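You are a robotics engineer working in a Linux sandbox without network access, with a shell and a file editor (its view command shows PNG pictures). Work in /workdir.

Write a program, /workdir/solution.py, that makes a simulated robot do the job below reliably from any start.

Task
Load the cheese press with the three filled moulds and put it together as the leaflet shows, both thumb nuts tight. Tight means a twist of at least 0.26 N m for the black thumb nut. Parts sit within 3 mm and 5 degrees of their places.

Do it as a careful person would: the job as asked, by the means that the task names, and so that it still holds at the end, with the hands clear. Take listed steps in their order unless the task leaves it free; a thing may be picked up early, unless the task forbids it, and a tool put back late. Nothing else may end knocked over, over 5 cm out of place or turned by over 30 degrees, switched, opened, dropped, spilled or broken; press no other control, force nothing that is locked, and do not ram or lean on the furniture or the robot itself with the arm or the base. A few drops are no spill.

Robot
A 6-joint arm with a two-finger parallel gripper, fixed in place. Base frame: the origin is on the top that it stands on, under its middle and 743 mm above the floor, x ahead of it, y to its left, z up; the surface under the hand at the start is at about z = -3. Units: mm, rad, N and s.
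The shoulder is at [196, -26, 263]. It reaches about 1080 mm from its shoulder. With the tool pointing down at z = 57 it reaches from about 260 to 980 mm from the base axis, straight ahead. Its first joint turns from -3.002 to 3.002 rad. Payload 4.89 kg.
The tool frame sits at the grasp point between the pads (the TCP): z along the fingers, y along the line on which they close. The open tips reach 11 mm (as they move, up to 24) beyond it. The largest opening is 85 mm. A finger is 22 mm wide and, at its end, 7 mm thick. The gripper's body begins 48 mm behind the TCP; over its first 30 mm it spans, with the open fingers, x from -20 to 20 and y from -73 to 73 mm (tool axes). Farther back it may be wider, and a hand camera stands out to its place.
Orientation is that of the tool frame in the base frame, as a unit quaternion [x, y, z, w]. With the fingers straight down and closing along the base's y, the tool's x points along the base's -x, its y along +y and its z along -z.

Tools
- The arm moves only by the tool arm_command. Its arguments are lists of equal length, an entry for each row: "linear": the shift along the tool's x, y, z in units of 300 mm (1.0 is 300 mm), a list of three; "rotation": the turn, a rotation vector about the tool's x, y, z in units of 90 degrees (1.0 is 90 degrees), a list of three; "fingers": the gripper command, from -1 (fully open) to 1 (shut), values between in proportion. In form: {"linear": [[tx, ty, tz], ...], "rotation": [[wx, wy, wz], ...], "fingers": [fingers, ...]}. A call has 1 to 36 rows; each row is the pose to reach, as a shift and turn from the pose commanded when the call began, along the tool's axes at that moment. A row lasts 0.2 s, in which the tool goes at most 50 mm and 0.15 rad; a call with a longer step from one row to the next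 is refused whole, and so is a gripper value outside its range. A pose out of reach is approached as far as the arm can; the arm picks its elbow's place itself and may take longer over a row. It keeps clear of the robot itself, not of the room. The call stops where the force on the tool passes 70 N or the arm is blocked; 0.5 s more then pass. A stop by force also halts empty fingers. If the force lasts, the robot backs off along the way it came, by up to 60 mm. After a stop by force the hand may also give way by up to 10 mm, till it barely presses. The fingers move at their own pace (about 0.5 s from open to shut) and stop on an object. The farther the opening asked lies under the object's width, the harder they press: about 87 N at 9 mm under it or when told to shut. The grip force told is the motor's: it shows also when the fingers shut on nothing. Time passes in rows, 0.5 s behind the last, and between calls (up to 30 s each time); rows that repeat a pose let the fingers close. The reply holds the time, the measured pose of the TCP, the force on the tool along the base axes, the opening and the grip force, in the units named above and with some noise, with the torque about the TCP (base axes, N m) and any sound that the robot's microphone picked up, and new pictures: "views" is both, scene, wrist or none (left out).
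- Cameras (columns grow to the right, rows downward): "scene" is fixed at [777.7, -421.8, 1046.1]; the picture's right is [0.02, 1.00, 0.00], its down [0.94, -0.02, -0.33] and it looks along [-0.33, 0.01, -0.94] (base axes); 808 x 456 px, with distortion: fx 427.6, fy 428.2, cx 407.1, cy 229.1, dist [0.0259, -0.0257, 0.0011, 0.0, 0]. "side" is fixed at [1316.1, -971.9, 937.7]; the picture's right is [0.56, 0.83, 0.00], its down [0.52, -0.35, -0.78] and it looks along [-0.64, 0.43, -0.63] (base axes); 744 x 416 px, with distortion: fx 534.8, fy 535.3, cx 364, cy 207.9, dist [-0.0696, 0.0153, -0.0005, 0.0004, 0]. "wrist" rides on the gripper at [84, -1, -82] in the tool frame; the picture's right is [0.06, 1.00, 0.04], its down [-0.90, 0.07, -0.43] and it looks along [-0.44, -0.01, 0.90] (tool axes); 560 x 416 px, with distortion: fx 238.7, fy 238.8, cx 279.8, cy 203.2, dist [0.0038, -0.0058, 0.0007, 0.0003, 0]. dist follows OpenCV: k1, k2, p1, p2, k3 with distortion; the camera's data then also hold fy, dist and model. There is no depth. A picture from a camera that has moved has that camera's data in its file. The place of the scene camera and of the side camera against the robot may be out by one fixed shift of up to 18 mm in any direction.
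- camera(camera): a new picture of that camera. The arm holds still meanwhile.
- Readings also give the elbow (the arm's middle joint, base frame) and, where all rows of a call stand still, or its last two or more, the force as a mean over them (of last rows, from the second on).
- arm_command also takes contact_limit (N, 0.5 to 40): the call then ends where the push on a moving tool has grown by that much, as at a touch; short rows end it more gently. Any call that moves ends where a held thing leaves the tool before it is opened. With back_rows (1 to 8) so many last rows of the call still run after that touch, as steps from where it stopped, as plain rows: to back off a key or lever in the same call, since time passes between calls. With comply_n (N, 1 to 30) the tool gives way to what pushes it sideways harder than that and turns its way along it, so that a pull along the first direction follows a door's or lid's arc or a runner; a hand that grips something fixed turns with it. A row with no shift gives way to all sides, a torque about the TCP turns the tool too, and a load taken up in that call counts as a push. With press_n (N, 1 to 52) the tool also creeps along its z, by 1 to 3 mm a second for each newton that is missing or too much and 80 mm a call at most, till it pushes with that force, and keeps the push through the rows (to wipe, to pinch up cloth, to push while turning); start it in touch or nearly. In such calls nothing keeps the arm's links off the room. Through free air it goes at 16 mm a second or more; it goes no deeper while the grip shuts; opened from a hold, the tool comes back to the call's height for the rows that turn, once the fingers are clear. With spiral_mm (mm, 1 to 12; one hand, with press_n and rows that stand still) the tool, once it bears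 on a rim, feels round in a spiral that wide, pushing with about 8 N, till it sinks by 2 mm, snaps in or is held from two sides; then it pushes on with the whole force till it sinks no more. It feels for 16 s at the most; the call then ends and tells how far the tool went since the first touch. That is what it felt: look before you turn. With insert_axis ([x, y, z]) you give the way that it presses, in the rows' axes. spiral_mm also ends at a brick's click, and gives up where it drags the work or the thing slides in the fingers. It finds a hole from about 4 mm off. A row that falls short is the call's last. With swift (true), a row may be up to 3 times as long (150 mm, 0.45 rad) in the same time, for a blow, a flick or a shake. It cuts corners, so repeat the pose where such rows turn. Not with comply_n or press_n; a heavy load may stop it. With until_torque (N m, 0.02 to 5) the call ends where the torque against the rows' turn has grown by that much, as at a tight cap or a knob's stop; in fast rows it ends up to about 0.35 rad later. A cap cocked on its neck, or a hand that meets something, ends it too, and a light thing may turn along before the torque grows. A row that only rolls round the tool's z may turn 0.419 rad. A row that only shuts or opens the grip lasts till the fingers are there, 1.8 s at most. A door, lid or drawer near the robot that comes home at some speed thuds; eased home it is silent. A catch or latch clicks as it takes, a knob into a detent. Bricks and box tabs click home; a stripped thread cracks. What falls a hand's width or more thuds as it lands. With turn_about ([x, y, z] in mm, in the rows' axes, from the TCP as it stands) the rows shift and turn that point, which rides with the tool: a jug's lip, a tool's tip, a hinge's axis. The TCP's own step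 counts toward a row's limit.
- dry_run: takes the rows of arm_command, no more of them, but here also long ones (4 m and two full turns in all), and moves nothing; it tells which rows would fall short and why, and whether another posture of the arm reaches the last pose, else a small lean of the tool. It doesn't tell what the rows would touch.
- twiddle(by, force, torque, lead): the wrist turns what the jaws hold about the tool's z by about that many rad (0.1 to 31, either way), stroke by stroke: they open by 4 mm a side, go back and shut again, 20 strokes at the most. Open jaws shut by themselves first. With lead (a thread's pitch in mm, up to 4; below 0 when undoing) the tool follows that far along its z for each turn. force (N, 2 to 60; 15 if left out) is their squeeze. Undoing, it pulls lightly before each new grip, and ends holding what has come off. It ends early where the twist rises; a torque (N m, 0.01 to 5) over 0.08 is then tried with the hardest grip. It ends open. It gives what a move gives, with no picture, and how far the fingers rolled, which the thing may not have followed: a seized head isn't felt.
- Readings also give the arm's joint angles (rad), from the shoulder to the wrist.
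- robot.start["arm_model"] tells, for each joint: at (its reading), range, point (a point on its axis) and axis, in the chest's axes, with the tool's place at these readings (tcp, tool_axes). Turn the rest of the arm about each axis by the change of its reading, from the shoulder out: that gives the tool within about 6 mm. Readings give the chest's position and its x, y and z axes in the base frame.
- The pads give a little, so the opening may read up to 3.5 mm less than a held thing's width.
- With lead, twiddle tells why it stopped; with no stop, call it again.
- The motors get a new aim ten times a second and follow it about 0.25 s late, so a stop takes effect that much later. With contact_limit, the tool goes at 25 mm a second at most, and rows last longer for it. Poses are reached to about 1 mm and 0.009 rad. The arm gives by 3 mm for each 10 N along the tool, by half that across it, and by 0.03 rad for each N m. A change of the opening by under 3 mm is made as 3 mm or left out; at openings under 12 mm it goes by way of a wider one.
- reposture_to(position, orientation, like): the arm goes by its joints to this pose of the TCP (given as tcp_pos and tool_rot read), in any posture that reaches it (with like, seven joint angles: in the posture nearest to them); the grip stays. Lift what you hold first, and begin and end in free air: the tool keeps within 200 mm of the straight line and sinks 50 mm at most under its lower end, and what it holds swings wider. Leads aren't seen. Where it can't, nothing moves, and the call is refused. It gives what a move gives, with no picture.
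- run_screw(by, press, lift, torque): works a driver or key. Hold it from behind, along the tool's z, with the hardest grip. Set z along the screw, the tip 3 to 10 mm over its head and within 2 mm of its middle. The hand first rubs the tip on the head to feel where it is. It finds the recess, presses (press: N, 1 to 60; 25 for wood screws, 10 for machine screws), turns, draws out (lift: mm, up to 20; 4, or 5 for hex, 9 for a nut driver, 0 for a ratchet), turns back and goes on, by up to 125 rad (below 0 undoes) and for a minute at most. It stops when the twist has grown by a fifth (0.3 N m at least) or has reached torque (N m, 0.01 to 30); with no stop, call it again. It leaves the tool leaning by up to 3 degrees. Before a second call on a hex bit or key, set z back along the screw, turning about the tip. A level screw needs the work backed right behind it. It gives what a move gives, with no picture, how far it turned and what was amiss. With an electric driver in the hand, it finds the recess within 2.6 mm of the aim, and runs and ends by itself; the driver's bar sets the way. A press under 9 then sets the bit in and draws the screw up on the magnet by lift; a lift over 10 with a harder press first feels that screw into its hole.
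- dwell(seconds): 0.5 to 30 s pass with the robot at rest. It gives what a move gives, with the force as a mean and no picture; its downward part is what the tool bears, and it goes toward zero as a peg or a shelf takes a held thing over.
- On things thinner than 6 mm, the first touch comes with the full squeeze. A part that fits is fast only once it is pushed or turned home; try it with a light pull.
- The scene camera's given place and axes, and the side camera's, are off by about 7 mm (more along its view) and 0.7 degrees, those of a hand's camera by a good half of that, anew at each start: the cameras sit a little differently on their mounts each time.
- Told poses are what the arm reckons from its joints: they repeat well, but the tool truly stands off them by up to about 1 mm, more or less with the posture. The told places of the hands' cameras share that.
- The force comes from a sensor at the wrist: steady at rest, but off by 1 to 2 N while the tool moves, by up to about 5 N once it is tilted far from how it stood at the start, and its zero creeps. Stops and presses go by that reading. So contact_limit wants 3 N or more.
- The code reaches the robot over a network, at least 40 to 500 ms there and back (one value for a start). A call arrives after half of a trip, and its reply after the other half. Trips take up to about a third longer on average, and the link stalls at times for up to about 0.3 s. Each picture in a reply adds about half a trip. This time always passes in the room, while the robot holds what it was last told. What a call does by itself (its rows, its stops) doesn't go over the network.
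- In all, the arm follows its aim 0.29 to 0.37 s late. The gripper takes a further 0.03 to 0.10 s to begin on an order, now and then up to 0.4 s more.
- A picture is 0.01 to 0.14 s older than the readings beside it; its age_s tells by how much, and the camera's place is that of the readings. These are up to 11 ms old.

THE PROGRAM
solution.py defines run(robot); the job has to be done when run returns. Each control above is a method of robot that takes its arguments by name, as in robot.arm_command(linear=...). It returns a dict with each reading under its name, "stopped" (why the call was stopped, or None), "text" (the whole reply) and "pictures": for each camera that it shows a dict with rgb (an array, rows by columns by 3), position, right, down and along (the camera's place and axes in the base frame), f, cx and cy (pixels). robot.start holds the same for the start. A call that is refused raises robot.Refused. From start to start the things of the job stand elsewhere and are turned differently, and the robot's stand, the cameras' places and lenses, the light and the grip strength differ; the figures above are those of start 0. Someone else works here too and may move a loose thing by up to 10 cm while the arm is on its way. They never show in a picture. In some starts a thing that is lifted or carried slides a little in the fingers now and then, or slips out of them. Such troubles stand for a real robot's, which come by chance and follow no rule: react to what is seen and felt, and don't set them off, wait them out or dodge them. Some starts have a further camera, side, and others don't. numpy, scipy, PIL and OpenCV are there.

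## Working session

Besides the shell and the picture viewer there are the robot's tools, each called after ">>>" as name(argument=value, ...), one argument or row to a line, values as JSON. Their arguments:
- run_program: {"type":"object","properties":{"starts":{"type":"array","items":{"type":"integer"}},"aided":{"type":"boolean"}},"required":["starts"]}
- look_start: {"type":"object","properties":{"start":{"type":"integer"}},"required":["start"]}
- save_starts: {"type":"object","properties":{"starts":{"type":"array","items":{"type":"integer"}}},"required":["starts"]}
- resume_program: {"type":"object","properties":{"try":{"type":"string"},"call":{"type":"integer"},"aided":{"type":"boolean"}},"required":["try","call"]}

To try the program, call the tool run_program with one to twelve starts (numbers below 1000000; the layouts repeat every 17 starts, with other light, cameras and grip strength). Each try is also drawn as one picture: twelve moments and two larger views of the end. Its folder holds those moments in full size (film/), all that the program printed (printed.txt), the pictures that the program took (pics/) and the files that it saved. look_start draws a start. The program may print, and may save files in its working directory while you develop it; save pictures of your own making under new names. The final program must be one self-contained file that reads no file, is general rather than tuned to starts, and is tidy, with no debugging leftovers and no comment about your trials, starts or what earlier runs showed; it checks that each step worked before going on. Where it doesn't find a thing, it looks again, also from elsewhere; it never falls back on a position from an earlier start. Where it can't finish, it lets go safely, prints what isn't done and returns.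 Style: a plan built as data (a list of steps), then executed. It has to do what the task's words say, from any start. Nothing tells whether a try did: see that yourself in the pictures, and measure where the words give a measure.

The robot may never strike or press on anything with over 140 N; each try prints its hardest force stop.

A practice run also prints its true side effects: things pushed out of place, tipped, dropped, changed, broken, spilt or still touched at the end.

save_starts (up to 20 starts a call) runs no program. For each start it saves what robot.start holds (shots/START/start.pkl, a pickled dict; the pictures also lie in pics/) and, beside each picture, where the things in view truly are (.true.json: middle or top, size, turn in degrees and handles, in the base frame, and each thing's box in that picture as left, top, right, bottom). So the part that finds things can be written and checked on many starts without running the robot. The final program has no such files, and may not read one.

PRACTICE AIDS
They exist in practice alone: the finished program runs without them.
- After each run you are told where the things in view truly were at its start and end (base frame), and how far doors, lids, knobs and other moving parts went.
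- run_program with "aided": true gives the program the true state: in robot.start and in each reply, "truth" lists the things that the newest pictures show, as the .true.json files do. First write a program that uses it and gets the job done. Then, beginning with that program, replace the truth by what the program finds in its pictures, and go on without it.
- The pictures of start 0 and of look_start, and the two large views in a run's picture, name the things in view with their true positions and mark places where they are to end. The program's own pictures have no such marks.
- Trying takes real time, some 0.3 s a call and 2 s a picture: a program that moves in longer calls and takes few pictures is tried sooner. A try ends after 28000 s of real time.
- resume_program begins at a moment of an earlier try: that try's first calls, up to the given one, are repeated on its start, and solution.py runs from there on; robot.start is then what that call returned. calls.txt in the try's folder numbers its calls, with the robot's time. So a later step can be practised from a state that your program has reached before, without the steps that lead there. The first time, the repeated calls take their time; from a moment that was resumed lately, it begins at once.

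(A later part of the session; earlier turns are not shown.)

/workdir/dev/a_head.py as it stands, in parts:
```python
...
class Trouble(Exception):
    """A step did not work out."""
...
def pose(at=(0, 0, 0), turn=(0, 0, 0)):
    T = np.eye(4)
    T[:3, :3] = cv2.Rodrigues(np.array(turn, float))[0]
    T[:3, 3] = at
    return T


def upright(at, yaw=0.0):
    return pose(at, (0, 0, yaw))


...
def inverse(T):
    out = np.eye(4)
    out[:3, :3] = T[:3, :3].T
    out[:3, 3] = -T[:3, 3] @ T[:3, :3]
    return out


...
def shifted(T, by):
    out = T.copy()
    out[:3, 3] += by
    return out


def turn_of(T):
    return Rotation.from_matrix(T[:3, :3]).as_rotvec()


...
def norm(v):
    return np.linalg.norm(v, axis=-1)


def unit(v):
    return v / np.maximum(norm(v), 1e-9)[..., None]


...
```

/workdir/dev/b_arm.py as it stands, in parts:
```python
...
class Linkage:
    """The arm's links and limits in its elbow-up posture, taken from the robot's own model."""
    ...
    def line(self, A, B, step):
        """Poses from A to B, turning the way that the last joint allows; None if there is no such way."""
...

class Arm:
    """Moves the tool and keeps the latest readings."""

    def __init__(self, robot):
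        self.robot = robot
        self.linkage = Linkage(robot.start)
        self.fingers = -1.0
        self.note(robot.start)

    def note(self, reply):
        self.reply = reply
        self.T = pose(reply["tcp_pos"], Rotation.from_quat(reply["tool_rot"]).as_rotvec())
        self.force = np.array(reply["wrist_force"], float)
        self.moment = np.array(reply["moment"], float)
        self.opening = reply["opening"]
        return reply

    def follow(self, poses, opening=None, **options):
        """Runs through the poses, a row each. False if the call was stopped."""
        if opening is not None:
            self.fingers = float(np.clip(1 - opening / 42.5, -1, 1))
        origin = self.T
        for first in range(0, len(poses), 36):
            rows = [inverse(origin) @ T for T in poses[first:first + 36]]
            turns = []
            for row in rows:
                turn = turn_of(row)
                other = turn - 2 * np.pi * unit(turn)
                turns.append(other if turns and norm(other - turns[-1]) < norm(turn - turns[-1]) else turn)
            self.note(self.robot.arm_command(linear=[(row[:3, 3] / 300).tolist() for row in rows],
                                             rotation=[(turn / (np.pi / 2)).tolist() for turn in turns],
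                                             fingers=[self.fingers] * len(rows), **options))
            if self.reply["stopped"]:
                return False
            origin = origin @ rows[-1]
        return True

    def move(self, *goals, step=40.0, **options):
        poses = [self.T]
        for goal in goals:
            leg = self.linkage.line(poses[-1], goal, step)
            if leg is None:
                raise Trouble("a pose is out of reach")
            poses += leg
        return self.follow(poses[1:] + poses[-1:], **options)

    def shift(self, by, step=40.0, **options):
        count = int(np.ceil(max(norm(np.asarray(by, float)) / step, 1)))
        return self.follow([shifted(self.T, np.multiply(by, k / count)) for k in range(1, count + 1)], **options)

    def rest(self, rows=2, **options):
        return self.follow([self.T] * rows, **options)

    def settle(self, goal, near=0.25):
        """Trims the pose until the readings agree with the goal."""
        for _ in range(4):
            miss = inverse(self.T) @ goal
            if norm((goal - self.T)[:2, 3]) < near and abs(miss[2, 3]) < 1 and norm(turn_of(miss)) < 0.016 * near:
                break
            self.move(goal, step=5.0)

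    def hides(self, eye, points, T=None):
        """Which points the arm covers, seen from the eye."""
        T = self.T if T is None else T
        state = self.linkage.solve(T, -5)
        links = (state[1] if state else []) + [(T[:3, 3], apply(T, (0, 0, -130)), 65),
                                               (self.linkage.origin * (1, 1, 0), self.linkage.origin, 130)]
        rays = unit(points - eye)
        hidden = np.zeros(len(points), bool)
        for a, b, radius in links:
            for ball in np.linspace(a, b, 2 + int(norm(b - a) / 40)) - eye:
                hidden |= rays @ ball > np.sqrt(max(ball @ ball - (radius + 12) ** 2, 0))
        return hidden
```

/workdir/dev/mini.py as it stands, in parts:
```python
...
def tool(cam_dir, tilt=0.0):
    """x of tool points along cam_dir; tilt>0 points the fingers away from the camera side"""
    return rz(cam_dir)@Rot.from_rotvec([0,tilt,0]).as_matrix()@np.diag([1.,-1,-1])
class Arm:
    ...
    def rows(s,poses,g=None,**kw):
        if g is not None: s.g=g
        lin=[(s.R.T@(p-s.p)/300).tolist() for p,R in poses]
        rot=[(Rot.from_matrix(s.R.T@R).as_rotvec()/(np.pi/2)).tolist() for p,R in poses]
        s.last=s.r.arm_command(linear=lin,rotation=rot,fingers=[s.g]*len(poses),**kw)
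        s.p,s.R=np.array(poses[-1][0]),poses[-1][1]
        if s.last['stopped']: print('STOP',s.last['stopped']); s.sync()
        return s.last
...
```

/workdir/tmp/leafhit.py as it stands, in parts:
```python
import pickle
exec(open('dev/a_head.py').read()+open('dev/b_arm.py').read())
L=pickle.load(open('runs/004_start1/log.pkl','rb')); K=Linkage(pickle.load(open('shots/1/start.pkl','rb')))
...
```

```bash
cd /workdir && awk '/^\[(30[6-9]|31[0-9]|32[4-9]|33[0-9]|34[0-9]|376) /' runs/008_start3/dbg.txt | cut -c1-420; echo; awk '/^\[(3[7-9]|4[0-7]|6[2-9]|11[6-9]|12[0-5]|13[1-8]) /' runs/008_start3/dbg.txt | cut -c1-220; ls runs/008_start3; cat runs/008_start3/calls.txt | sed -n 340,350p
```

```text
[306 531s]   refine check_base press base d [ 0.3 -0.4  0. ] r [ 0.    0.   -0.01] sc 0.64
[306 531s]   see_held d [0.02 0.13 0.2 ] r [ 0.    0.08 -0.09] sc 0.86
[307 533s]    . 4  [517.8, -289.0, 202.2] F [-0.2, -0.6, -2.9] M [0.16, -0.05, 0.0] o 23.5 83.2  
[308 535s]    . 2  [518.4, -288.2, 202.4] F [-0.1, -0.2, -2.8] M [0.09, -0.05, 0.02] o 23.5 83.4  
[309 536s]    . 2  [518.1, -289.6, 203.2] F [-0.2, 0.1, -2.7] M [0.05, -0.03, 0.0] o 23.5 83.4  
[310 537s]    . 2  [518.0, -289.3, 202.0] F [0.3, 0.3, -2.7] M [0.01, 0.03, 0.02] o 23.5 83.2  
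[311 539s]    . 2  [518.0, -289.2, 202.0] F [0.3, 0.1, -2.7] M [0.04, 0.04, 0.05] o 23.5 82.9  
[312 542s]    . 11 {'contact_limit': 5} [518.5, -289.0, 192.8] F [1.5, -1.2, 0.3] M [0.36, 0.15, -0.08] o 23.5 83.1  
[313 543s]    . 3 {'contact_limit': 10} [518.4, -289.3, 185.6] F [3.7, -3.3, -1.4] M [-0.05, -0.14, -0.1] o 23.5 83.2  
[314 545s]    . 18 {'contact_limit': 5} [518.5, -289.2, 181.1] F [1.4, -2.0, -3.0] M [0.19, -0.01, -0.02] o 23.5 82.9 STOP stopped in row 6: the force on the tool changed by as much as was asked; the commanded pose now lies on the row's line, as far along as the tool got ["stopped in row 6: the force on the tool changed by as much as was asked; the commanded pose now lies on the row's line, as far along as the tool g
[315 546s]    . 2  [518.6, -289.2, 181.7] F [3.4, -3.4, -3.1] M [0.16, 0.04, 0.01] o 23.5 83.6  ['mean force: [2.85, -3.26, -3.15]']
[315 546s] felt steel bar [ -0.51  -0.26 149.79] seat 0.0 148.0 F [ 3.4 -3.4 -3.1] [0.16 0.04 0.01]
[317 549s]    . 3  [518.6, -289.2, 181.5] F [0.3, -0.3, 1.0] M [0.08, 0.02, 0.06] o 33.6 0.0  ['mean force: [0.34, -0.45, 0.31]']
[318 550s]    . 3  [518.1, -288.6, 226.9] F [-0.6, -0.2, -0.2] M [0.08, -0.12, -0.01] o 34.1 0.0  
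[319 550s]   refine check_base press base d [ 0.26 -0.47 -0.  ] r [ 0.    0.   -0.03] sc 0.65
[319 550s]   grip thumb nut 0.3 lean 0 open 56
[319 550s]   grip thumb nut 0.0 lean 0 open 56
[324 558s]    . 2  [719.3, 37.0, 100.8] F [0.6, -0.5, 0.0] M [0.11, 0.09, 0.02] o 55.9 0.1  
[325 560s]    . 3  [718.9, 36.6, 65.8] F [-0.3, -0.3, 0.8] M [0.08, -0.06, 0.02] o 55.9 0.0  
[326 562s]    . 9 {'contact_limit': 8} [718.5, 36.8, 37.1] F [-1.5, -0.1, 3.4] M [0.02, -0.08, -0.01] o 55.9 1.0  
[327 564s]    . 2  [718.4, 36.5, 36.6] F [-3.5, 0.3, 7.3] M [-0.16, -0.03, -0.06] o 55.9 1.5  
[328 565s]    . 2  [718.6, 36.6, 36.6] F [-5.0, 0.0, 10.5] M [-0.29, 0.1, -0.11] o 56.4 3.1  
[329 566s]    . 2  [718.7, 36.5, 36.6] F [-6.5, -0.4, 13.4] M [-0.35, 0.16, -0.18] o 56.4 3.8  
[330 568s]    . 2  [719.3, 35.9, 36.5] F [-7.1, -0.9, 15.4] M [-0.47, 0.07, -0.2] o 56.4 5.0  
[331 569s]    . 3  [721.6, 37.7, 40.1] F [-0.9, 2.4, 20.7] M [-0.31, 0.04, -0.12] o 38.9 49.9  ['mean force: [-1.75, 1.68, 19.86]']
[332 569s]   see_held d [-1.14  0.13 -2.43] r [-0.01 -1.36  0.01] sc 0.27
[333 572s]    . 6  [717.3, 35.6, 91.0] F [0.3, -0.1, -0.6] M [0.05, 0.04, -0.01] o 38.9 50.5  
[333 572s] held thumb nut [ 2.8 -0.  36.4] yaw 157.5 tilt 179.7 sc 0.77 seen d [-1.14  0.13 -2.43] r [-0.01 -1.36  0.01] sc 0.27
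[334 572s]   see_held d [-1.33 -0.38  1.14] r [-0.04  0.04  0.02] sc 0.64
[335 577s]    . 21  [603.9, -401.1, 236.2] F [-0.4, 0.3, 0.0] M [0.0, -0.06, 0.01] o 38.9 50.4  ['mean force: [-0.4, -0.01, 0.12]']
[336 577s]   refine check_base press base d [ 0.39 -0.4   0.  ] r [0.   0.   0.04] sc 0.49
[336 577s]   see_held d [ 0.01 -0.13  0.24] r [-0.03  0.22  0.02] sc 0.65
[337 579s]    . 4  [603.7, -401.0, 214.8] F [-0.1, 0.0, 0.3] M [0.04, -0.02, -0.01] o 38.9 50.3  
[338 581s]    . 2  [604.5, -401.6, 214.7] F [-0.3, -0.3, 0.0] M [0.07, -0.04, 0.01] o 38.9 50.8  
[339 582s]    . 2  [603.2, -401.6, 215.8] F [0.2, -0.2, -0.1] M [0.08, 0.03, 0.01] o 38.9 50.5  
[340 583s]    . 2  [603.9, -401.0, 214.6] F [0.1, -0.6, 0.1] M [0.12, 0.01, 0.02] o 38.9 50.3  
[341 584s]    . 2  [604.1, -402.2, 214.5] F [0.1, -0.3, -0.1] M [0.09, 0.0, 0.01] o 38.9 50.6  
[342 587s]    . 11 {'contact_limit': 5} [603.5, -401.7, 204.2] F [-1.2, 1.2, -0.3] M [0.08, -0.02, 0.04] o 38.4 49.6 STOP stopped in row 10: the force on the tool changed by as much as was asked; the commanded pose now lies on the row's line, as far along as the tool got ["stopped in row 10: the force on the tool changed by as much as was asked; the commanded pose now lies on the row's line, as far along as the tool 
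[343 589s]    . 2  [603.5, -401.7, 204.2] F [-1.5, 1.6, -0.9] M [0.08, -0.06, 0.04] o 38.4 49.7  ['mean force: [-1.24, 1.47, -0.84]']
[343 589s] felt thumb nut [-122.04    0.34  159.02] seat -122.0 154.0 F [-1.5  1.6 -0.9] [ 0.08 -0.06  0.04]
[344 658s]    . twiddle {'by': 31, 'force': 15, 'torque': 0.35, 'lead': 1.25} [606.6, -399.3, 202.4] F [-0.5, -0.1, 0.2] M [0.07, -0.08, 0.0] o 56.9 0.0  ['mean force: [-0.2, 0.03, 0.32]', 'fingers rolled: 19.722', 'strokes: 7']
[345 724s]    . twiddle {'by': 31, 'force': 15, 'torque': 0.35, 'lead': 1.25} [607.3, -399.2, 200.3] F [-0.1, 0.4, 0.7] M [-0.02, -0.03, 0.02] o 56.9 0.0  ['mean force: [-0.44, -0.2, 0.57]', 'fingers rolled: 15.708', 'strokes: 6']
[346 784s]    . twiddle {'by': 31, 'force': 15, 'torque': 0.35, 'lead': 1.25} [607.3, -399.0, 199.4] F [-0.2, -0.2, 0.1] M [0.08, -0.04, 0.01] o 56.9 0.0 STOP the twist at the wrist rose to the torque asked for ['mean force: [-0.38, -0.41, -0.51]', 'fingers rolled: 10.507', 'strokes: 6', 'stopped: the twist at the wrist rose to the torque asked for']
[348 786s]    . 3  [607.3, -399.0, 199.4] F [-0.1, -0.3, 0.0] M [0.09, -0.03, 0.01] o 48.0 0.0  ['mean force: [-0.16, -0.19, 0.14]']
[349 787s]    . 3  [607.3, -399.0, 244.7] F [-0.5, 0.0, -0.7] M [0.02, -0.09, 0.01] o 48.0 0.1  
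[376 852s]    . twiddle {'by': 31, 'force': 15, 'torque': 0.35, 'lead': 1.25} [446.8, -191.7, 176.0] F [-0.1, 0.2, 0.8] M [0.0, -0.03, 0.02] o 0.0 61.3 STOP the grip shut on nothing ['mean force: [-0.08, 0.37, 0.84]', 'heard: thud', 'fingers rolled: 4.189', 'strokes: 2', 'stopped: the grip shut on nothing']

[37 96s]    . 4  [537.0, -313.1, 38.4] F [-0.1, -0.2, -1.2] M [0.02, -0.04, 0.05] o 64.3 51.0  
[38 97s]    . 2  [537.1, -313.3, 38.0] F [0.0, 0.2, -1.1] M [-0.02, -0.02, 0.01] o 64.3 51.3  
[39 99s]    . 2  [537.1, -313.4, 38.7] F [0.0, -0.2, -1.3] M [0.03, -0.02, 0.02] o 64.3 51.5  
[40 100s]    . 2  [536.4, -314.1, 37.7] F [-0.4, 0.3, -1.0] M [-0.04, -0.08, 0.03] o 64.3 51.2  
[41 101s]    . 2  [537.3, -313.5, 38.5] F [-0.1, -0.6, -1.2] M [0.1, -0.03, -0.01] o 64.3 51.2  
[42 104s]    . 11 {'contact_limit': 5} [537.1, -313.3, 28.2] F [-0.7, 0.4, 1.3] M [-0.03, -0.21, 0.01] o 64.3 51.0  
[43 106s]    . 18 {'contact_limit': 5} [537.1, -313.2, 28.0] F [-0.4, 0.3, -0.5] M [-0.06, -0.11, 0.01] o 64.3 51.2 STOP stopped in row 4: the force on the tool changed by as much as was asked; the commanded pose now lie
[44 107s]    . 2  [537.2, -313.2, 28.1] F [-0.6, 1.1, 0.8] M [-0.09, -0.25, 0.01] o 64.3 51.2  ['mean force: [-0.63, 0.62, 0.24]']
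[44 107s] felt drip block [ 0.08 -0.3  10.12] seat 0.0 10.0 F [-0.6  1.1  0.8] [-0.09 -0.25  0.01]
[46 109s]    . 3  [537.3, -313.3, 27.0] F [-0.2, -0.5, 0.5] M [0.09, -0.02, 0.0] o 74.9 0.1  ['mean force: [-0.27, -0.07, 0.41]']
[47 111s]    . 3  [537.6, -313.7, 72.6] F [0.6, -0.7, -0.6] M [0.13, 0.1, -0.01] o 74.9 0.0  
[62 132s]    . 4  [524.4, -297.5, 80.1] F [-0.3, -0.3, -0.7] M [0.09, -0.04, 0.01] o 53.3 25.1  
[63 134s]    . 2  [525.4, -296.7, 81.9] F [-0.5, -0.2, -1.1] M [0.07, -0.08, 0.0] o 53.3 24.7  
[64 135s]    . 2  [524.7, -297.6, 80.8] F [-0.2, -0.4, -1.6] M [0.09, -0.01, 0.01] o 53.3 24.4  
[65 136s]    . 2  [525.4, -296.5, 80.2] F [-0.4, -0.1, -0.9] M [0.04, -0.07, 0.03] o 53.3 24.8  
[66 138s]    . 2  [525.1, -297.9, 81.4] F [-0.6, -0.5, -1.2] M [0.12, -0.07, 0.01] o 53.3 25.2  
[67 141s]    . 11 {'contact_limit': 5} [524.7, -297.4, 70.7] F [0.1, -0.4, -1.5] M [0.1, 0.02, 0.01] o 53.3 25.2  
[68 143s]    . 18 {'contact_limit': 5} [525.4, -297.7, 66.8] F [-0.2, -0.3, 0.8] M [0.05, -0.07, 0.03] o 53.3 24.3 STOP stopped in row 7: the force on the tool changed by as much as was asked; the commanded pose now lies
[69 144s]    . 2  [525.4, -297.7, 66.8] F [-0.2, -0.1, 0.9] M [0.01, -0.1, 0.02] o 53.3 24.9  ['mean force: [-0.13, -0.2, 0.83]']
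[69 144s] felt mould [-0.45 -0.02 18.85] seat 0.0 20.0 F [-0.2 -0.1  0.9] [ 0.01 -0.1   0.02]
[116 219s]    . 4  [481.2, -238.2, 78.8] F [-0.4, 0.2, -0.8] M [0.06, -0.06, 0.03] o 53.3 25.0  
[117 221s]    . 2  [482.0, -239.0, 78.6] F [0.1, 0.0, -1.0] M [0.03, 0.01, 0.02] o 53.3 25.1  
[118 222s]    . 2  [481.1, -238.4, 79.1] F [-0.1, -0.4, -0.7] M [0.11, -0.05, 0.02] o 53.3 25.0  
[119 223s]    . 2  [481.3, -238.4, 78.7] F [-0.2, -0.3, -0.7] M [0.08, -0.05, 0.03] o 53.3 24.6  
[120 224s]    . 2  [481.7, -238.9, 79.2] F [-0.2, 0.4, -0.9] M [-0.02, -0.03, 0.03] o 53.3 24.6  
[121 227s]    . 11 {'contact_limit': 5} [481.2, -238.4, 74.7] F [-1.6, 2.1, -1.7] M [0.14, 0.08, 0.04] o 53.3 24.9 STOP stopped in row 7: the force on the tool changed by as much as was asked; the commanded pose now lies
[122 228s]    . 2  [481.3, -238.4, 74.8] F [-1.5, 2.0, -1.9] M [0.16, 0.08, 0.03] o 53.3 24.9  ['mean force: [-1.53, 2.0, -1.72]']
[122 228s] felt mould [68.14 -0.08 28.2 ] seat 68.0 20.0 F [-1.5  2.  -1.9] [0.16 0.08 0.03]
[124 230s]    . 3  [482.0, -239.0, 75.6] F [0.2, 0.0, -0.1] M [0.02, 0.03, 0.03] o 63.6 0.1  ['mean force: [-0.45, 0.6, -0.47]']
[125 232s]    . 3  [481.7, -238.8, 120.5] F [-0.4, -0.5, 0.2] M [0.12, -0.07, 0.0] o 63.6 0.0  
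[131 239s]    . 2  [430.2, -517.2, 109.9] F [0.4, -0.5, -0.1] M [0.1, 0.05, 0.03] o 42.0 0.1  
[132 241s]    . 3  [431.0, -516.4, 74.2] F [-0.1, -0.1, 0.3] M [0.03, -0.03, 0.03] o 42.0 0.1  
[133 243s]    . 9 {'contact_limit': 8} [430.0, -517.4, 45.8] F [-0.3, -0.3, 0.2] M [0.1, -0.03, 0.03] o 42.0 0.1  
[134 244s]    . 2  [430.9, -516.4, 44.9] F [-0.1, 0.2, 0.5] M [0.0, -0.03, 0.0] o 42.0 0.1  
[135 246s]    . 2  [431.0, -517.9, 45.7] F [-0.4, -0.7, 0.7] M [0.14, -0.06, 0.02] o 42.0 0.1  
[136 247s]    . 2  [430.3, -517.3, 45.8] F [0.1, -0.5, 0.2] M [0.12, 0.01, 0.0] o 42.0 0.0  
[137 249s]    . 3  [430.4, -517.3, 45.9] F [0.1, 0.1, 0.0] M [0.02, 0.04, 0.02] o 22.8 33.9  ['mean force: [0.02, -0.22, 0.34]']
[138 249s]   see_held d [-0.3  -0.19 -0.75] r [ 0.02 -0.3  -0.  ] sc 0.56
calls.txt
dbg.txt
film
film.png
log.pkl
pics
printed.txt
solution.py
340 583.1 s arm_command
341 584.4 s arm_command
342 587.3 s arm_command
343 588.6 s arm_command
344 658.3 s twiddle
345 723.9 s twiddle
346 783.7 s twiddle
347 783.9 s camera
348 785.7 s arm_command
349 787.2 s arm_command
350 787.4 s camera
```

```bash
cd /workdir && cat dev/a_head.py > solution.py && cat >> solution.py <<'E'
import time
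np.set_printoptions(suppress=True, linewidth=200, precision=2)
def rp(r): return pose(r['tcp_pos'],Rotation.from_quat(r['tool_rot']).as_rotvec())
def run(robot):
    F=open('dbg.txt','w')
    C=[rp(robot.start)]
    def go(rows,tag,f=-1,**k):
        t=time.time()
        r=robot.arm_command(linear=[list(np.array(a[:3])/300) for a in rows],rotation=[list(np.array(a[3:] or (0,0,0))/(np.pi/2)) for a in rows],fingers=[f]*len(rows),**k)
        a=rows[-1]; C[0]=C[0]@pose(a[:3],a[3:] or (0,0,0))
        m=inverse(C[0])@rp(r)
        print(tag,'err',m[:3,3],turn_of(m)*1000,r['time'],round(time.time()-t,1),r['opening'],r['stopped'],file=F,flush=True)
        return r
    r=go([(0,0,0)],'zero'); print(r['text'],[ (k,v) for k,v in r.items() if k not in('text','pictures')],file=F)
    go([(-30,0,20),(-60,0,40),(-90,0,60)],'big')
    for d in (0,0.01,0.05,0.1,0.2,0.5,1,2,5):
        for i in range(4): go([(0,0,d)]*2,f'z{d}')
    for d in (0.1,0.3,1):
        for i in range(4): go([(d,0,0)]*2,f'x{d}')
        for i in range(4): go([(d*(-1)**i,0,0)]*2,f'x+-{d}')
    for i in range(4): go([(0,0,0)]*2,'fing',f=-0.5*(i%2))
    for i in range(6): go([(0,0,k*(-1)**i) for k in range(1,6)],'contact',contact_limit=5)
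    for i in range(4): go([(0,0,0.3)],'contact small',contact_limit=5)
    for i in range(4): go([(0,0,0)]*10,'long zero')
    for i in range(6): go([(0,0,0,0,0,0.4*k*(-1)**i) for k in range(1,3)],'roll')
    for i in range(4): go([(0,0,0,0,0,0.01)],'roll small')
    for w in (80,60,40,30,20,15,10,0):
        go([(0,0,0)],f'open {w}',f=1-w/42.5)
E
```

```text
(no output)
```

>>> run_program(
  starts=[3],
  aided=true,
)

```text
start 3: the program ran to its end; ended at 134 s after 98 calls; force stops 0; side effects: none; picture: runs/009_start3/film.png
truly, at the start (base frame, mm): cheese press base middle [524.0, -297.0, 87.0], turned -54.0 degrees; filled cheese mould middle [201.0, -513.0, 35.0], turned 161.0 degrees; blue follower middle [204.0, -577.0, 23.0], turned 73.0 degrees; filled cheese mould middle [275.0, -496.0, 35.0], turned 76.0 degrees; blue follower middle [295.0, -640.0, 19.0], turned -102.0 degrees; filled cheese mould middle [302.0, -392.0, 35.0], turned 28.0 degrees; blue follower middle [430.0, -517.0, 19.0], turned 59.0 degrees; wooden press bar middle [705.0, -123.0, 26.0], turned -50.0 degrees; steel top bar middle [756.0, -81.0, 21.0], turned -50.0 degrees; white drip block middle [643.0, -160.0, 17.0], turned -50.0 degrees; red spring middle [758.0, 175.0, 16.0], turned -145.0 degrees; red spring middle [856.0, -57.0, 24.0], turned 158.0 degrees; black thumb nut middle [718.0, 36.0, 21.0], turned -171.0 degrees; black thumb nut middle [862.0, -129.0, 21.0], turned -120.0 degrees; steel curd tray middle [267.0, -486.0, 4.0], turned 38.0 degrees; cheese press leaflet middle [395.0, -4.0, 122.0], turned 52.0 degrees
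truly, at the end (base frame, mm): cheese press base middle [524.0, -297.0, 87.0], turned -54.0 degrees; filled cheese mould middle [201.0, -513.0, 35.0], turned 161.0 degrees; blue follower middle [204.0, -577.0, 23.0], turned 73.0 degrees; filled cheese mould middle [275.0, -496.0, 35.0], turned 76.0 degrees; blue follower middle [295.0, -640.0, 19.0], turned -102.0 degrees; filled cheese mould middle [302.0, -392.0, 35.0], turned 28.0 degrees; blue follower middle [430.0, -517.0, 19.0], turned 59.0 degrees; wooden press bar middle [705.0, -123.0, 26.0], turned -50.0 degrees; steel top bar middle [756.0, -81.0, 21.0], turned -50.0 degrees; white drip block middle [643.0, -160.0, 17.0], turned -50.0 degrees; red spring middle [758.0, 175.0, 16.0], turned -145.0 degrees; red spring middle [856.0, -57.0, 24.0], turned 158.0 degrees; black thumb nut middle [718.0, 36.0, 21.0], turned -171.0 degrees; black thumb nut middle [862.0, -129.0, 21.0], turned -120.0 degrees; cheese press leaflet middle [395.0, -4.0, 122.0], turned 52.0 degrees; press parts board middle [723.0, -108.0, 10.0], turned 40.0 degrees
```

```bash
cd /workdir && cat runs/009_start3/dbg.txt | cut -c1-900
```

```text
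zero err [0. 0. 0.] [0. 0. 0.] 0.9 0.7 85.2 None
time: 0.9
tcp_pos: [434.3, -322.9, 337.2]
tool_rot: [-0.001, 1.0, -0.001, 0.0]
wrist_force: [-0.1, -0.2, 0.0]
mean force: [0.0, 0.01, -0.01]
moment: [0.04, -0.01, -0.01]
opening: 85.2
gripper_force: 0.2
joint angles: [-0.986, -0.002, 0.0, 1.855, 1.854, 1.571, -0.988]
elbow: [65.0, 4.9, 687.9]
joints allow a turn about the tool's z of: [4.014, -1.92]
chest position: [0.0, 0.3, 262.9]
chest axes: [[1.0, 0.0, 0.0], [0.0, 1.0, 0.0], [0.0, 0.0, 1.0]] [('stopped', None), ('time', 0.9), ('tcp_pos', [434.3, -322.9, 337.2]), ('tool_rot', [-0.001, 1.0, -0.001, 0.0]), ('wrist_force', [-0.1, -0.2, 0.0]), ('mean force', [0.0, 0.01, -0.01]), ('moment', [0.04, -0.01, -0.01]), ('opening', 85.2), ('gripper_force', 0.2), ('joint angles', [-0.986, -0.002, 0.0, 1.855, 1.854, 1.571, -0.988]), ('elbow', [65.0, 4.9, 687.9]), ("joints allow a turn about the tool's z of", [4.014, -1.92]), ('chest position', [0.0, 0.3, 262.9]), ('chest axes', [[1.0, 0.0, 0.0], [0.0, 1.0, 0.0], [0.0, 0.0, 1.0]]), ('truth', [{'name': 'cheese press base', 'centre': [524.0, -297.0, 87.0], 'size': [311.0, 118.0, 177.0], 'yaw': -54.0, 'tilt': 0, 'foot_top_z': [-1.0, 175.0]}, {'name': 'filled cheese mould', 'centre': [201.0, -513.0, 35.0], 'size': [54.0, 54.0, 64.0], 'yaw': 161.0, 'tilt': 0, 'foot_top_z': [2.0, 67.
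big err [ 0.   -0.16  0.1 ] [0. 0. 0.] 2.6 1.0 85.2 None
z0 err [ 0.1  -0.16  0.1 ] [-0.  0.  2.] 3.9 0.8 85.2 None
z0 err [ 0.1  -0.16  0.1 ] [0. 0. 0.] 5.1 0.7 85.2 None
z0 err [ 0.1  -0.16  0.1 ] [0. 0. 0.] 6.4 1.2 85.2 None
z0 err [ 0.1  -0.16  0.1 ] [-0.  0.  2.] 7.7 0.8 85.2 None
z0.01 err [ 0.1  -0.16  0.09] [-0.  0.  2.] 8.9 0.8 85.2 None
z0.01 err [ 0.1  -0.16  0.08] [-0.  0.  2.] 10.2 0.8 85.2 None
z0.01 err [ 0.1  -0.16  0.07] [-0.  0.  2.] 11.5 1.1 85.2 None
z0.01 err [ 0.1  -0.16  0.06] [-0.  0.  2.] 12.7 0.8 85.2 None
z0.05 err [ 0.1  -0.16  0.01] [-0.  0.  2.] 14.0 0.7 85.2 None
z0.05 err [ 0.1  -0.16 -0.04] [0. 0. 0.] 15.2 0.8 85.2 None
z0.05 err [ 0.1  -0.16 -0.09] [-0.  0.  2.] 16.5 1.1 85.2 None
z0.05 err [ 0.1  -0.16 -0.14] [-0.  0.  2.] 17.8 0.8 85.2 None
z0.1 err [ 0.1  -0.16 -0.24] [-0.  0.  2.] 19.0 0.8 85.2 None
z0.1 err [ 0.1  -0.16 -0.34] [-0.  0.  2.] 20.2 0.8 85.2 None
z0.1 err [ 0.1  -0.16 -0.44] [-0.  0.  2.] 21.6 0.8 85.2 None
z0.1 err [ 0.1  -0.16 -0.54] [0. 0. 0.] 22.8 1.1 85.2 None
z0.2 err [ 0.   -0.16  0.56] [-0.  0.  2.] 24.1 0.7 85.2 None
z0.2 err [ 0.   -0.16  0.26] [-0.  0.  2.] 25.4 0.7 85.2 None
z0.2 err [-0.1  -0.06  0.06] [0. 0. 0.] 26.6 0.7 85.2 None
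z0.2 err [ 0.   -0.06 -0.14] [0. 0. 0.] 27.9 1.0 85.2 None
z0.5 err [ 0.   -0.06  0.16] [0. 0. 0.] 29.1 0.8 85.2 None
z0.5 err [ 0.   -0.06 -0.44] [0. 0. 0.] 30.4 0.7 85.2 None
z0.5 err [-0.1   0.15  0.26] [-0.  0.  2.] 31.7 0.7 85.2 None
z0.5 err [-0.1   0.15 -0.24] [0. 0. 0.] 33.0 1.1 85.2 None
z1 err [-0.1  -0.05 -0.04] [0. 0. 0.] 34.3 0.8 85.2 None
z1 err [-0.1   0.25 -0.04] [0. 0. 0.] 35.6 0.8 85.2 None
z1 err [-0.1   0.15 -0.04] [0. 0. 0.] 36.8 0.7 85.2 None
z1 err [-0.2  -0.05  0.06] [0. 0. 0.] 38.1 1.2 85.2 None
z2 err [-0.2   0.16  0.06] [0. 0. 0.] 39.4 1.0 85.2 None
z2 err [-0.1   0.26  0.16] [0. 0. 0.] 40.6 0.9 85.2 None
z2 err [-0.3   0.17 -0.04] [0. 0. 0.] 41.9 0.8 85.2 None
z2 err [-0.2  -0.13  0.06] [0. 0. 0.] 43.2 1.1 85.2 None
z5 err [-0.1   0.28  0.36] [-0.  0.  2.] 44.5 0.8 85.2 None
z5 err [-0.1  -0.01 -0.24] [-0.  0.  2.] 45.8 0.9 85.2 None
z5 err [-0.2   0.2  -0.34] [0. 0. 0.] 47.0 0.9 85.2 None
z5 err [-0.    0.01 -0.14] [0. 0. 0.] 48.3 1.2 85.2 None
x0.1 err [-0.1   0.01 -0.14] [0. 0. 0.] 49.5 0.8 85.2 None
x0.1 err [-0.2   0.01 -0.14] [0. 0. 0.] 50.8 0.7 85.2 None
x0.1 err [-0.3   0.01 -0.14] [-0.  0.  2.] 52.0 0.8 85.2 None
x0.1 err [-0.4   0.01 -0.14] [0. 0. 0.] 53.3 0.8 85.2 None
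x+-0.1 err [ 0.2  -0.59 -0.24] [-0.  0.  2.] 54.6 1.1 85.2 None
x+-0.1 err [ 0.2  -0.59 -0.24] [0. 0. 0.] 55.8 0.9 85.2 None
x+-0.1 err [ 0.1  -0.59 -0.24] [0. 0. 0.] 57.0 0.9 85.2 None
x+-0.1 err [ 0.2  -0.59 -0.24] [0. 0. 0.] 58.3 0.9 85.2 None
x0.3 err [-0.1  -0.59 -0.24] [0. 0. 0.] 59.5 0.8 85.2 None
x0.3 err [-0.4  -0.59 -0.24] [0. 0. 0.] 60.8 1.0 85.2 None
x0.3 err [-0.1   0.21 -0.34] [0. 0. 0.] 62.1 0.8 85.2 None
x0.3 err [-0.4   0.21 -0.34] [0. 0. 0.] 63.4 0.8 85.2 None
x+-0.3 err [ 0.1  -0.69 -0.14] [-0.  0.  2.] 64.6 0.7 85.2 None
x+-0.3 err [ 0.3  -0.69 -0.14] [0. 0. 0.] 65.8 1.1 85.2 None
x+-0.3 err [ 0.   -0.69 -0.14] [0. 0. 0.] 67.1 0.8 85.2 None
x+-0.3 err [ 0.3  -0.69 -0.14] [0. 0. 0.] 68.4 0.8 85.2 None
x1 err [0.1  0.32 0.06] [0. 0. 0.] 69.6 0.9 85.2 None
x1 err [-0.2  -0.68 -0.14] [-0.  0.  2.] 70.9 1.1 85.2 None
x1 err [ 0.4  -0.28 -0.14] [-0.  0.  2.] 72.1 0.8 85.2 None
x1 err [-0.6  -0.28 -0.04] [0. 0. 0.] 73.4 0.8 85.2 None
x+-1 err [-0.2  -0.18  0.06] [-0.  0.  2.] 74.7 0.8 85.2 None
x+-1 err [-0.    0.42  0.06] [0. 0. 0.] 75.9 1.1 85.2 None
x+-1 err [-0.3  -0.38  0.26] [-0.  0.  2.] 77.2 0.8 85.2 None
x+-1 err [0.1  0.42 0.36] [0. 0. 0.] 78.4 0.8 85.2 None
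fing err [0.1  0.42 0.46] [0. 0. 0.] 80.1 1.1 42.7 None
fing err [0.1  0.32 0.46] [0. 0. 0.] 81.6 1.3 63.6 None
fing err [0.1  0.32 0.46] [0. 0. 0.] 83.1 0.9 42.7 None
fing err [0.1  0.42 0.56] [0. 0. 0.] 84.6 1.0 63.6 None
contact err [-0.1   0.53 -0.04] [0. 0. 0.] 86.4 1.3 85.2 None
contact err [ 0.1   0.32 -0.44] [0. 0. 0.] 88.2 1.5 85.2 None
contact err [-0.3   0.33  0.26] [0. 0. 0.] 90.1 1.3 85.2 None
contact err [ 0.1   0.42 -0.04] [0. 0. 0.] 92.0 1.1 85.2 None
contact err [-0.3   0.43  0.76] [0. 0. 0.] 93.9 1.6 85.2 None
contact err [-0.    0.32  0.26] [0. 0. 0.] 95.8 1.3 85.2 None
contact small err [-0.    0.32  0.06] [0. 0. 0.] 96.9 0.7 85.2 None
contact small err [-0.1   0.32 -0.24] [0. 0. 0.] 98.0 0.7 85.2 None
contact small err [-0.2   0.32  0.56] [0. 0. 0.] 99.1 1.0 85.2 None
contact small err [-0.1   0.32  0.16] [0. 0. 0.] 100.1 0.7 85.2 None
long zero err [-0.1   0.32  0.16] [0. 0. 0.] 103.0 1.7 85.2 None
long zero err [-0.1   0.32  0.16] [0. 0. 0.] 105.8 1.6 85.2 None
long zero err [-0.2   0.32  0.16] [0. 0. 0.] 108.7 2.1 85.2 None
long zero err [-0.2   0.32  0.16] [0. 0. 0.] 111.5 1.7 85.2 None
roll err [0.16 0.3  0.26] [0.45 0.66 3.12] 112.8 1.1 85.2 None
roll err [-0.1   0.32  0.36] [ 0. -2. -4.] 114.1 0.9 85.2 None
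roll err [0.16 0.3  0.46] [0.45 0.66 7.58] 115.3 0.8 85.2 None
roll err [-0.1   0.33  0.56] [ 0. -2. -4.] 116.6 0.8 85.2 None
roll err [0.16 0.3  0.06] [0.45 0.66 7.58] 117.9 0.8 85.2 None
roll err [-0.1   0.22  0.06] [ 0. -2. -2.] 119.1 1.1 85.2 None
roll small err [-0.1   0.23  0.16] [-0.01 -1.99  0.  ] 120.2 0.7 85.2 None
roll small err [-0.1   0.23  0.16] [-0.02 -1.98  0.  ] 121.2 0.7 85.2 None
roll small err [-0.09  0.23  0.26] [-0.03 -1.97 -2.  ] 122.3 0.7 85.2 None
roll small err [-0.09  0.23  0.26] [-0.04 -1.96 -4.  ] 123.4 0.7 85.2 None
open 80 err [-0.09  0.23  0.26] [-0.04 -1.96 -4.  ] 124.7 0.8 80.4 None
open 60 err [-0.09  0.23  0.36] [-0.04 -1.96 -4.  ] 126.0 1.1 60.5 None
open 40 err [-0.09  0.23  0.36] [-0.04 -1.96 -4.  ] 127.2 0.8 40.3 None
open 30 err [-0.09  0.23  0.46] [-0.04 -1.96 -4.  ] 128.5 0.9 30.5 None
open 20 err [-0.09  0.23  0.46] [-0.04 -1.96 -4.  ] 129.8 0.8 20.4 None
open 15 err [-0.09  0.23  0.56] [-0.04 -1.96 -4.  ] 131.0 0.7 15.1 None
open 10 err [-0.09  0.23  0.56] [-0.04 -1.96 -4.  ] 132.3 0.7 10.3 None
open 0 err [ 0.    0.02 -0.24] [-0.04 -1.96 -4.  ] 133.6 1.2 0.0 None
```

```bash
cd /workdir && python3 - <<'E'
s=open('dev/b_arm.py').read()
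a=s.index("class Arm:"); b=s.index("    def hides(self, eye, points, T=None):")
new='''class Arm:
    """Moves the tool. Keeps the latest readings (T is the measured pose) and the pose last commanded (aim)."""

    def __init__(self, robot):
        self.robot = robot
        self.linkage = Linkage(robot.start)
        self.fingers = -1.0
        self.note(robot.start)

    def note(self, reply, aim=None):
        self.reply = reply
        self.T = pose(reply["tcp_pos"], Rotation.from_quat(reply["tool_rot"]).as_rotvec())
        self.force = np.array(reply.get("mean force", reply["wrist_force"]), float)
        self.moment = np.array(reply["moment"], float)
        self.opening, self.roll = reply["opening"], reply["joint angles"][6]
        if aim is None:
            self.aim, self.samples = self.T, 1
            return
        miss = inverse(aim) @ self.T
        if norm(miss[:3, 3]) > 3 + 0.4 * norm(self.force) or norm(turn_of(miss)) > 0.03 + 0.04 * norm(self.moment):
            self.aim, self.samples = self.T, 1
        elif norm(self.force) < 4 and norm((aim - self.aim)[:3, 3]) > 15:
            self.samples = min(self.samples + 1, 10)
            self.aim = aim @ pose(miss[:3, 3] / self.samples, turn_of(miss) / self.samples)
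        else:
            self.aim = aim

    def follow(self, poses, opening=None, **options):
        """Runs through the poses, a row each. False if the call was stopped."""
        if opening is not None:
            self.fingers = float(np.clip(1 - opening / 42.5, -1, 1))
        for first in range(0, len(poses), 36):
            rows = [inverse(self.aim) @ T for T in poses[first:first + 36]]
            turns = []
            for row in rows:
                turn = turn_of(row)
                other = turn - 2 * np.pi * unit(turn)
                turns.append(other if turns and norm(other - turns[-1]) < norm(turn - turns[-1]) else turn)
            reply = self.robot.arm_command(linear=[(row[:3, 3] / 300).tolist() for row in rows],
                                           rotation=[(turn / (np.pi / 2)).tolist() for turn in turns],
                                           fingers=[self.fingers] * len(rows), **options)
            goal = self.aim @ rows[-1]
            self.note(reply, None if reply["stopped"] or "press_n" in options else goal)
            if reply["stopped"] or norm((goal - self.aim)[:3, 3]) > 3 and "press_n" not in options:
                return False
        return True

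    def move(self, *goals, step=40.0, **options):
        poses = [self.aim]
        for goal in goals:
            leg = self.linkage.line(poses[-1], goal, step)
            if leg is None:
                raise Trouble("a pose is out of reach")
            poses += leg
        return self.follow(poses[1:] + poses[-1:], **options)

    def shift(self, by, step=40.0, **options):
        count = int(np.ceil(max(norm(np.asarray(by, float)) / step, 1)))
        return self.follow([shifted(self.aim, np.multiply(by, k / count)) for k in range(1, count + 1)], **options)

    def twist(self, angle, step=0.4, **options):
        count = int(np.ceil(max(abs(angle) / step, 1)))
        return self.follow([self.aim @ upright((0, 0, 0), angle * k / count) for k in range(1, count + 1)], **options)

    def rest(self, rows=2, **options):
        return self.follow([self.aim] * rows, **options)

'''
open('dev/b_arm.py','w').write(s[:a]+new+s[b:])
E
cat > dev/exp_head.py <<'E'
import time
np.set_printoptions(suppress=True, linewidth=200, precision=2)
F=open('dbg.txt','w')
def P(*a): print(*a,file=F,flush=True)
class Spy:
    def __init__(s,r): s.r=r; s.start=r.start
    def __getattr__(s,n):
        def call(**k):
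            t=time.time(); r=getattr(s.r,n)(**k)
            if n!='camera':
                known=('time','tcp_pos','tool_rot','wrist_force','moment','opening','gripper_force','joint','elbow','chest','stopped')
                extra=[l[:90] for l in r['text'].split('\n') if not l.startswith(known)]
                P(f"{r['time']:.0f} ({time.time()-t:.0f})",n if n!='arm_command' else len(k['linear']),{a:b for a,b in k.items() if a not in('linear','rotation','fingers')} or '',r['tcp_pos'],'roll',r['joint angles'][6],'F',r['wrist_force'],'M',r['moment'],'o',r['opening'],r['gripper_force'],('STOP '+str(r['stopped'])[:110]) if r['stopped'] else '',extra or '')
            return r
        return call
def truth(robot,names=('nut','bar','base','spring')):
    r=robot.camera(camera='scene')
    P('   ',[(t['name'].split()[-1],t['centre'],t['yaw'],t['tilt']) for t in r['truth'] if any(n in t['name'] for n in names)])
E
cat dev/a_head.py dev/b_arm.py dev/exp_head.py > solution.py; cat >> solution.py <<'E'
def run(robot):
    robot=Spy(robot); arm=Arm(robot); arm.fingers=1-(37.6-6)/42.5
    truth(robot)
    arm.rest(3,press_n=3)
    for k in range(9):
        ok=arm.twist(2.85-arm.roll,press_n=3,until_torque=0.12)
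        arm.rest()
        truth(robot)
        if not ok: break
        arm.rest(1,opening=48)
        arm.twist(-7*np.pi/4)
        arm.rest(1,opening=34)
    for k in range(8):
        arm.twist(0.04,0.02); arm.rest()
        if abs(arm.moment[2])>0.5: break
    truth(robot)
E
```

```text
(no output)
```

>>> resume_program(
  try="008_start3",
  call=343,
  aided=true,
)

```text
start 3: the program ran to its end; ended at 713 s after 64 calls; force stops 0; side effects: press nut is still touched; picture: runs/010_start3/film.png
truly, at the start (base frame, mm): cheese press base middle [524.0, -297.0, 87.0], turned -54.0 degrees; filled cheese mould middle [201.0, -513.0, 35.0], turned 161.0 degrees; blue follower middle [204.0, -577.0, 23.0], turned 73.0 degrees; filled cheese mould middle [275.0, -496.0, 35.0], turned 76.0 degrees; blue follower middle [295.0, -640.0, 19.0], turned -102.0 degrees; filled cheese mould middle [302.0, -392.0, 35.0], turned 28.0 degrees; blue follower middle [430.0, -517.0, 19.0], turned 59.0 degrees; wooden press bar middle [705.0, -123.0, 26.0], turned -50.0 degrees; steel top bar middle [756.0, -81.0, 21.0], turned -50.0 degrees; white drip block middle [643.0, -160.0, 17.0], turned -50.0 degrees; red spring middle [758.0, 175.0, 16.0], turned -145.0 degrees; red spring middle [856.0, -57.0, 24.0], turned 158.0 degrees; black thumb nut middle [718.0, 36.0, 21.0], turned -171.0 degrees; black thumb nut middle [862.0, -129.0, 21.0], turned -120.0 degrees; steel curd tray middle [267.0, -486.0, 4.0], turned 38.0 degrees; cheese press leaflet middle [395.0, -4.0, 122.0], turned 52.0 degrees
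truly, at the end (base frame, mm): cheese press base middle [525.0, -297.0, 87.0], turned -53.0 degrees; filled cheese mould middle [480.0, -238.0, 50.0], turned 19.0 degrees; blue follower middle [481.0, -238.0, 85.0], turned -20.0 degrees; filled cheese mould middle [567.0, -355.0, 50.0], turned -74.0 degrees; blue follower middle [567.0, -354.0, 85.0], turned -65.0 degrees; filled cheese mould middle [524.0, -297.0, 50.0], turned 55.0 degrees; blue follower middle [524.0, -297.0, 85.0], turned 76.0 degrees; wooden press bar middle [525.0, -297.0, 118.0], turned -53.0 degrees; steel top bar middle [525.0, -297.0, 164.0], turned -53.0 degrees; white drip block middle [524.0, -297.0, 19.0], turned -53.0 degrees; red spring middle [604.0, -402.0, 138.0], turned 162.0 degrees; red spring middle [448.0, -192.0, 150.0], turned 125.0 degrees; black thumb nut middle [603.0, -402.0, 176.0], turned 7.0 degrees; black thumb nut middle [863.0, -114.0, 21.0], turned -121.0 degrees; press parts board middle [723.0, -99.0, 10.0], turned 39.0 degrees; steel curd tray middle [267.0, -487.0, 4.0], turned 38.0 degrees
```

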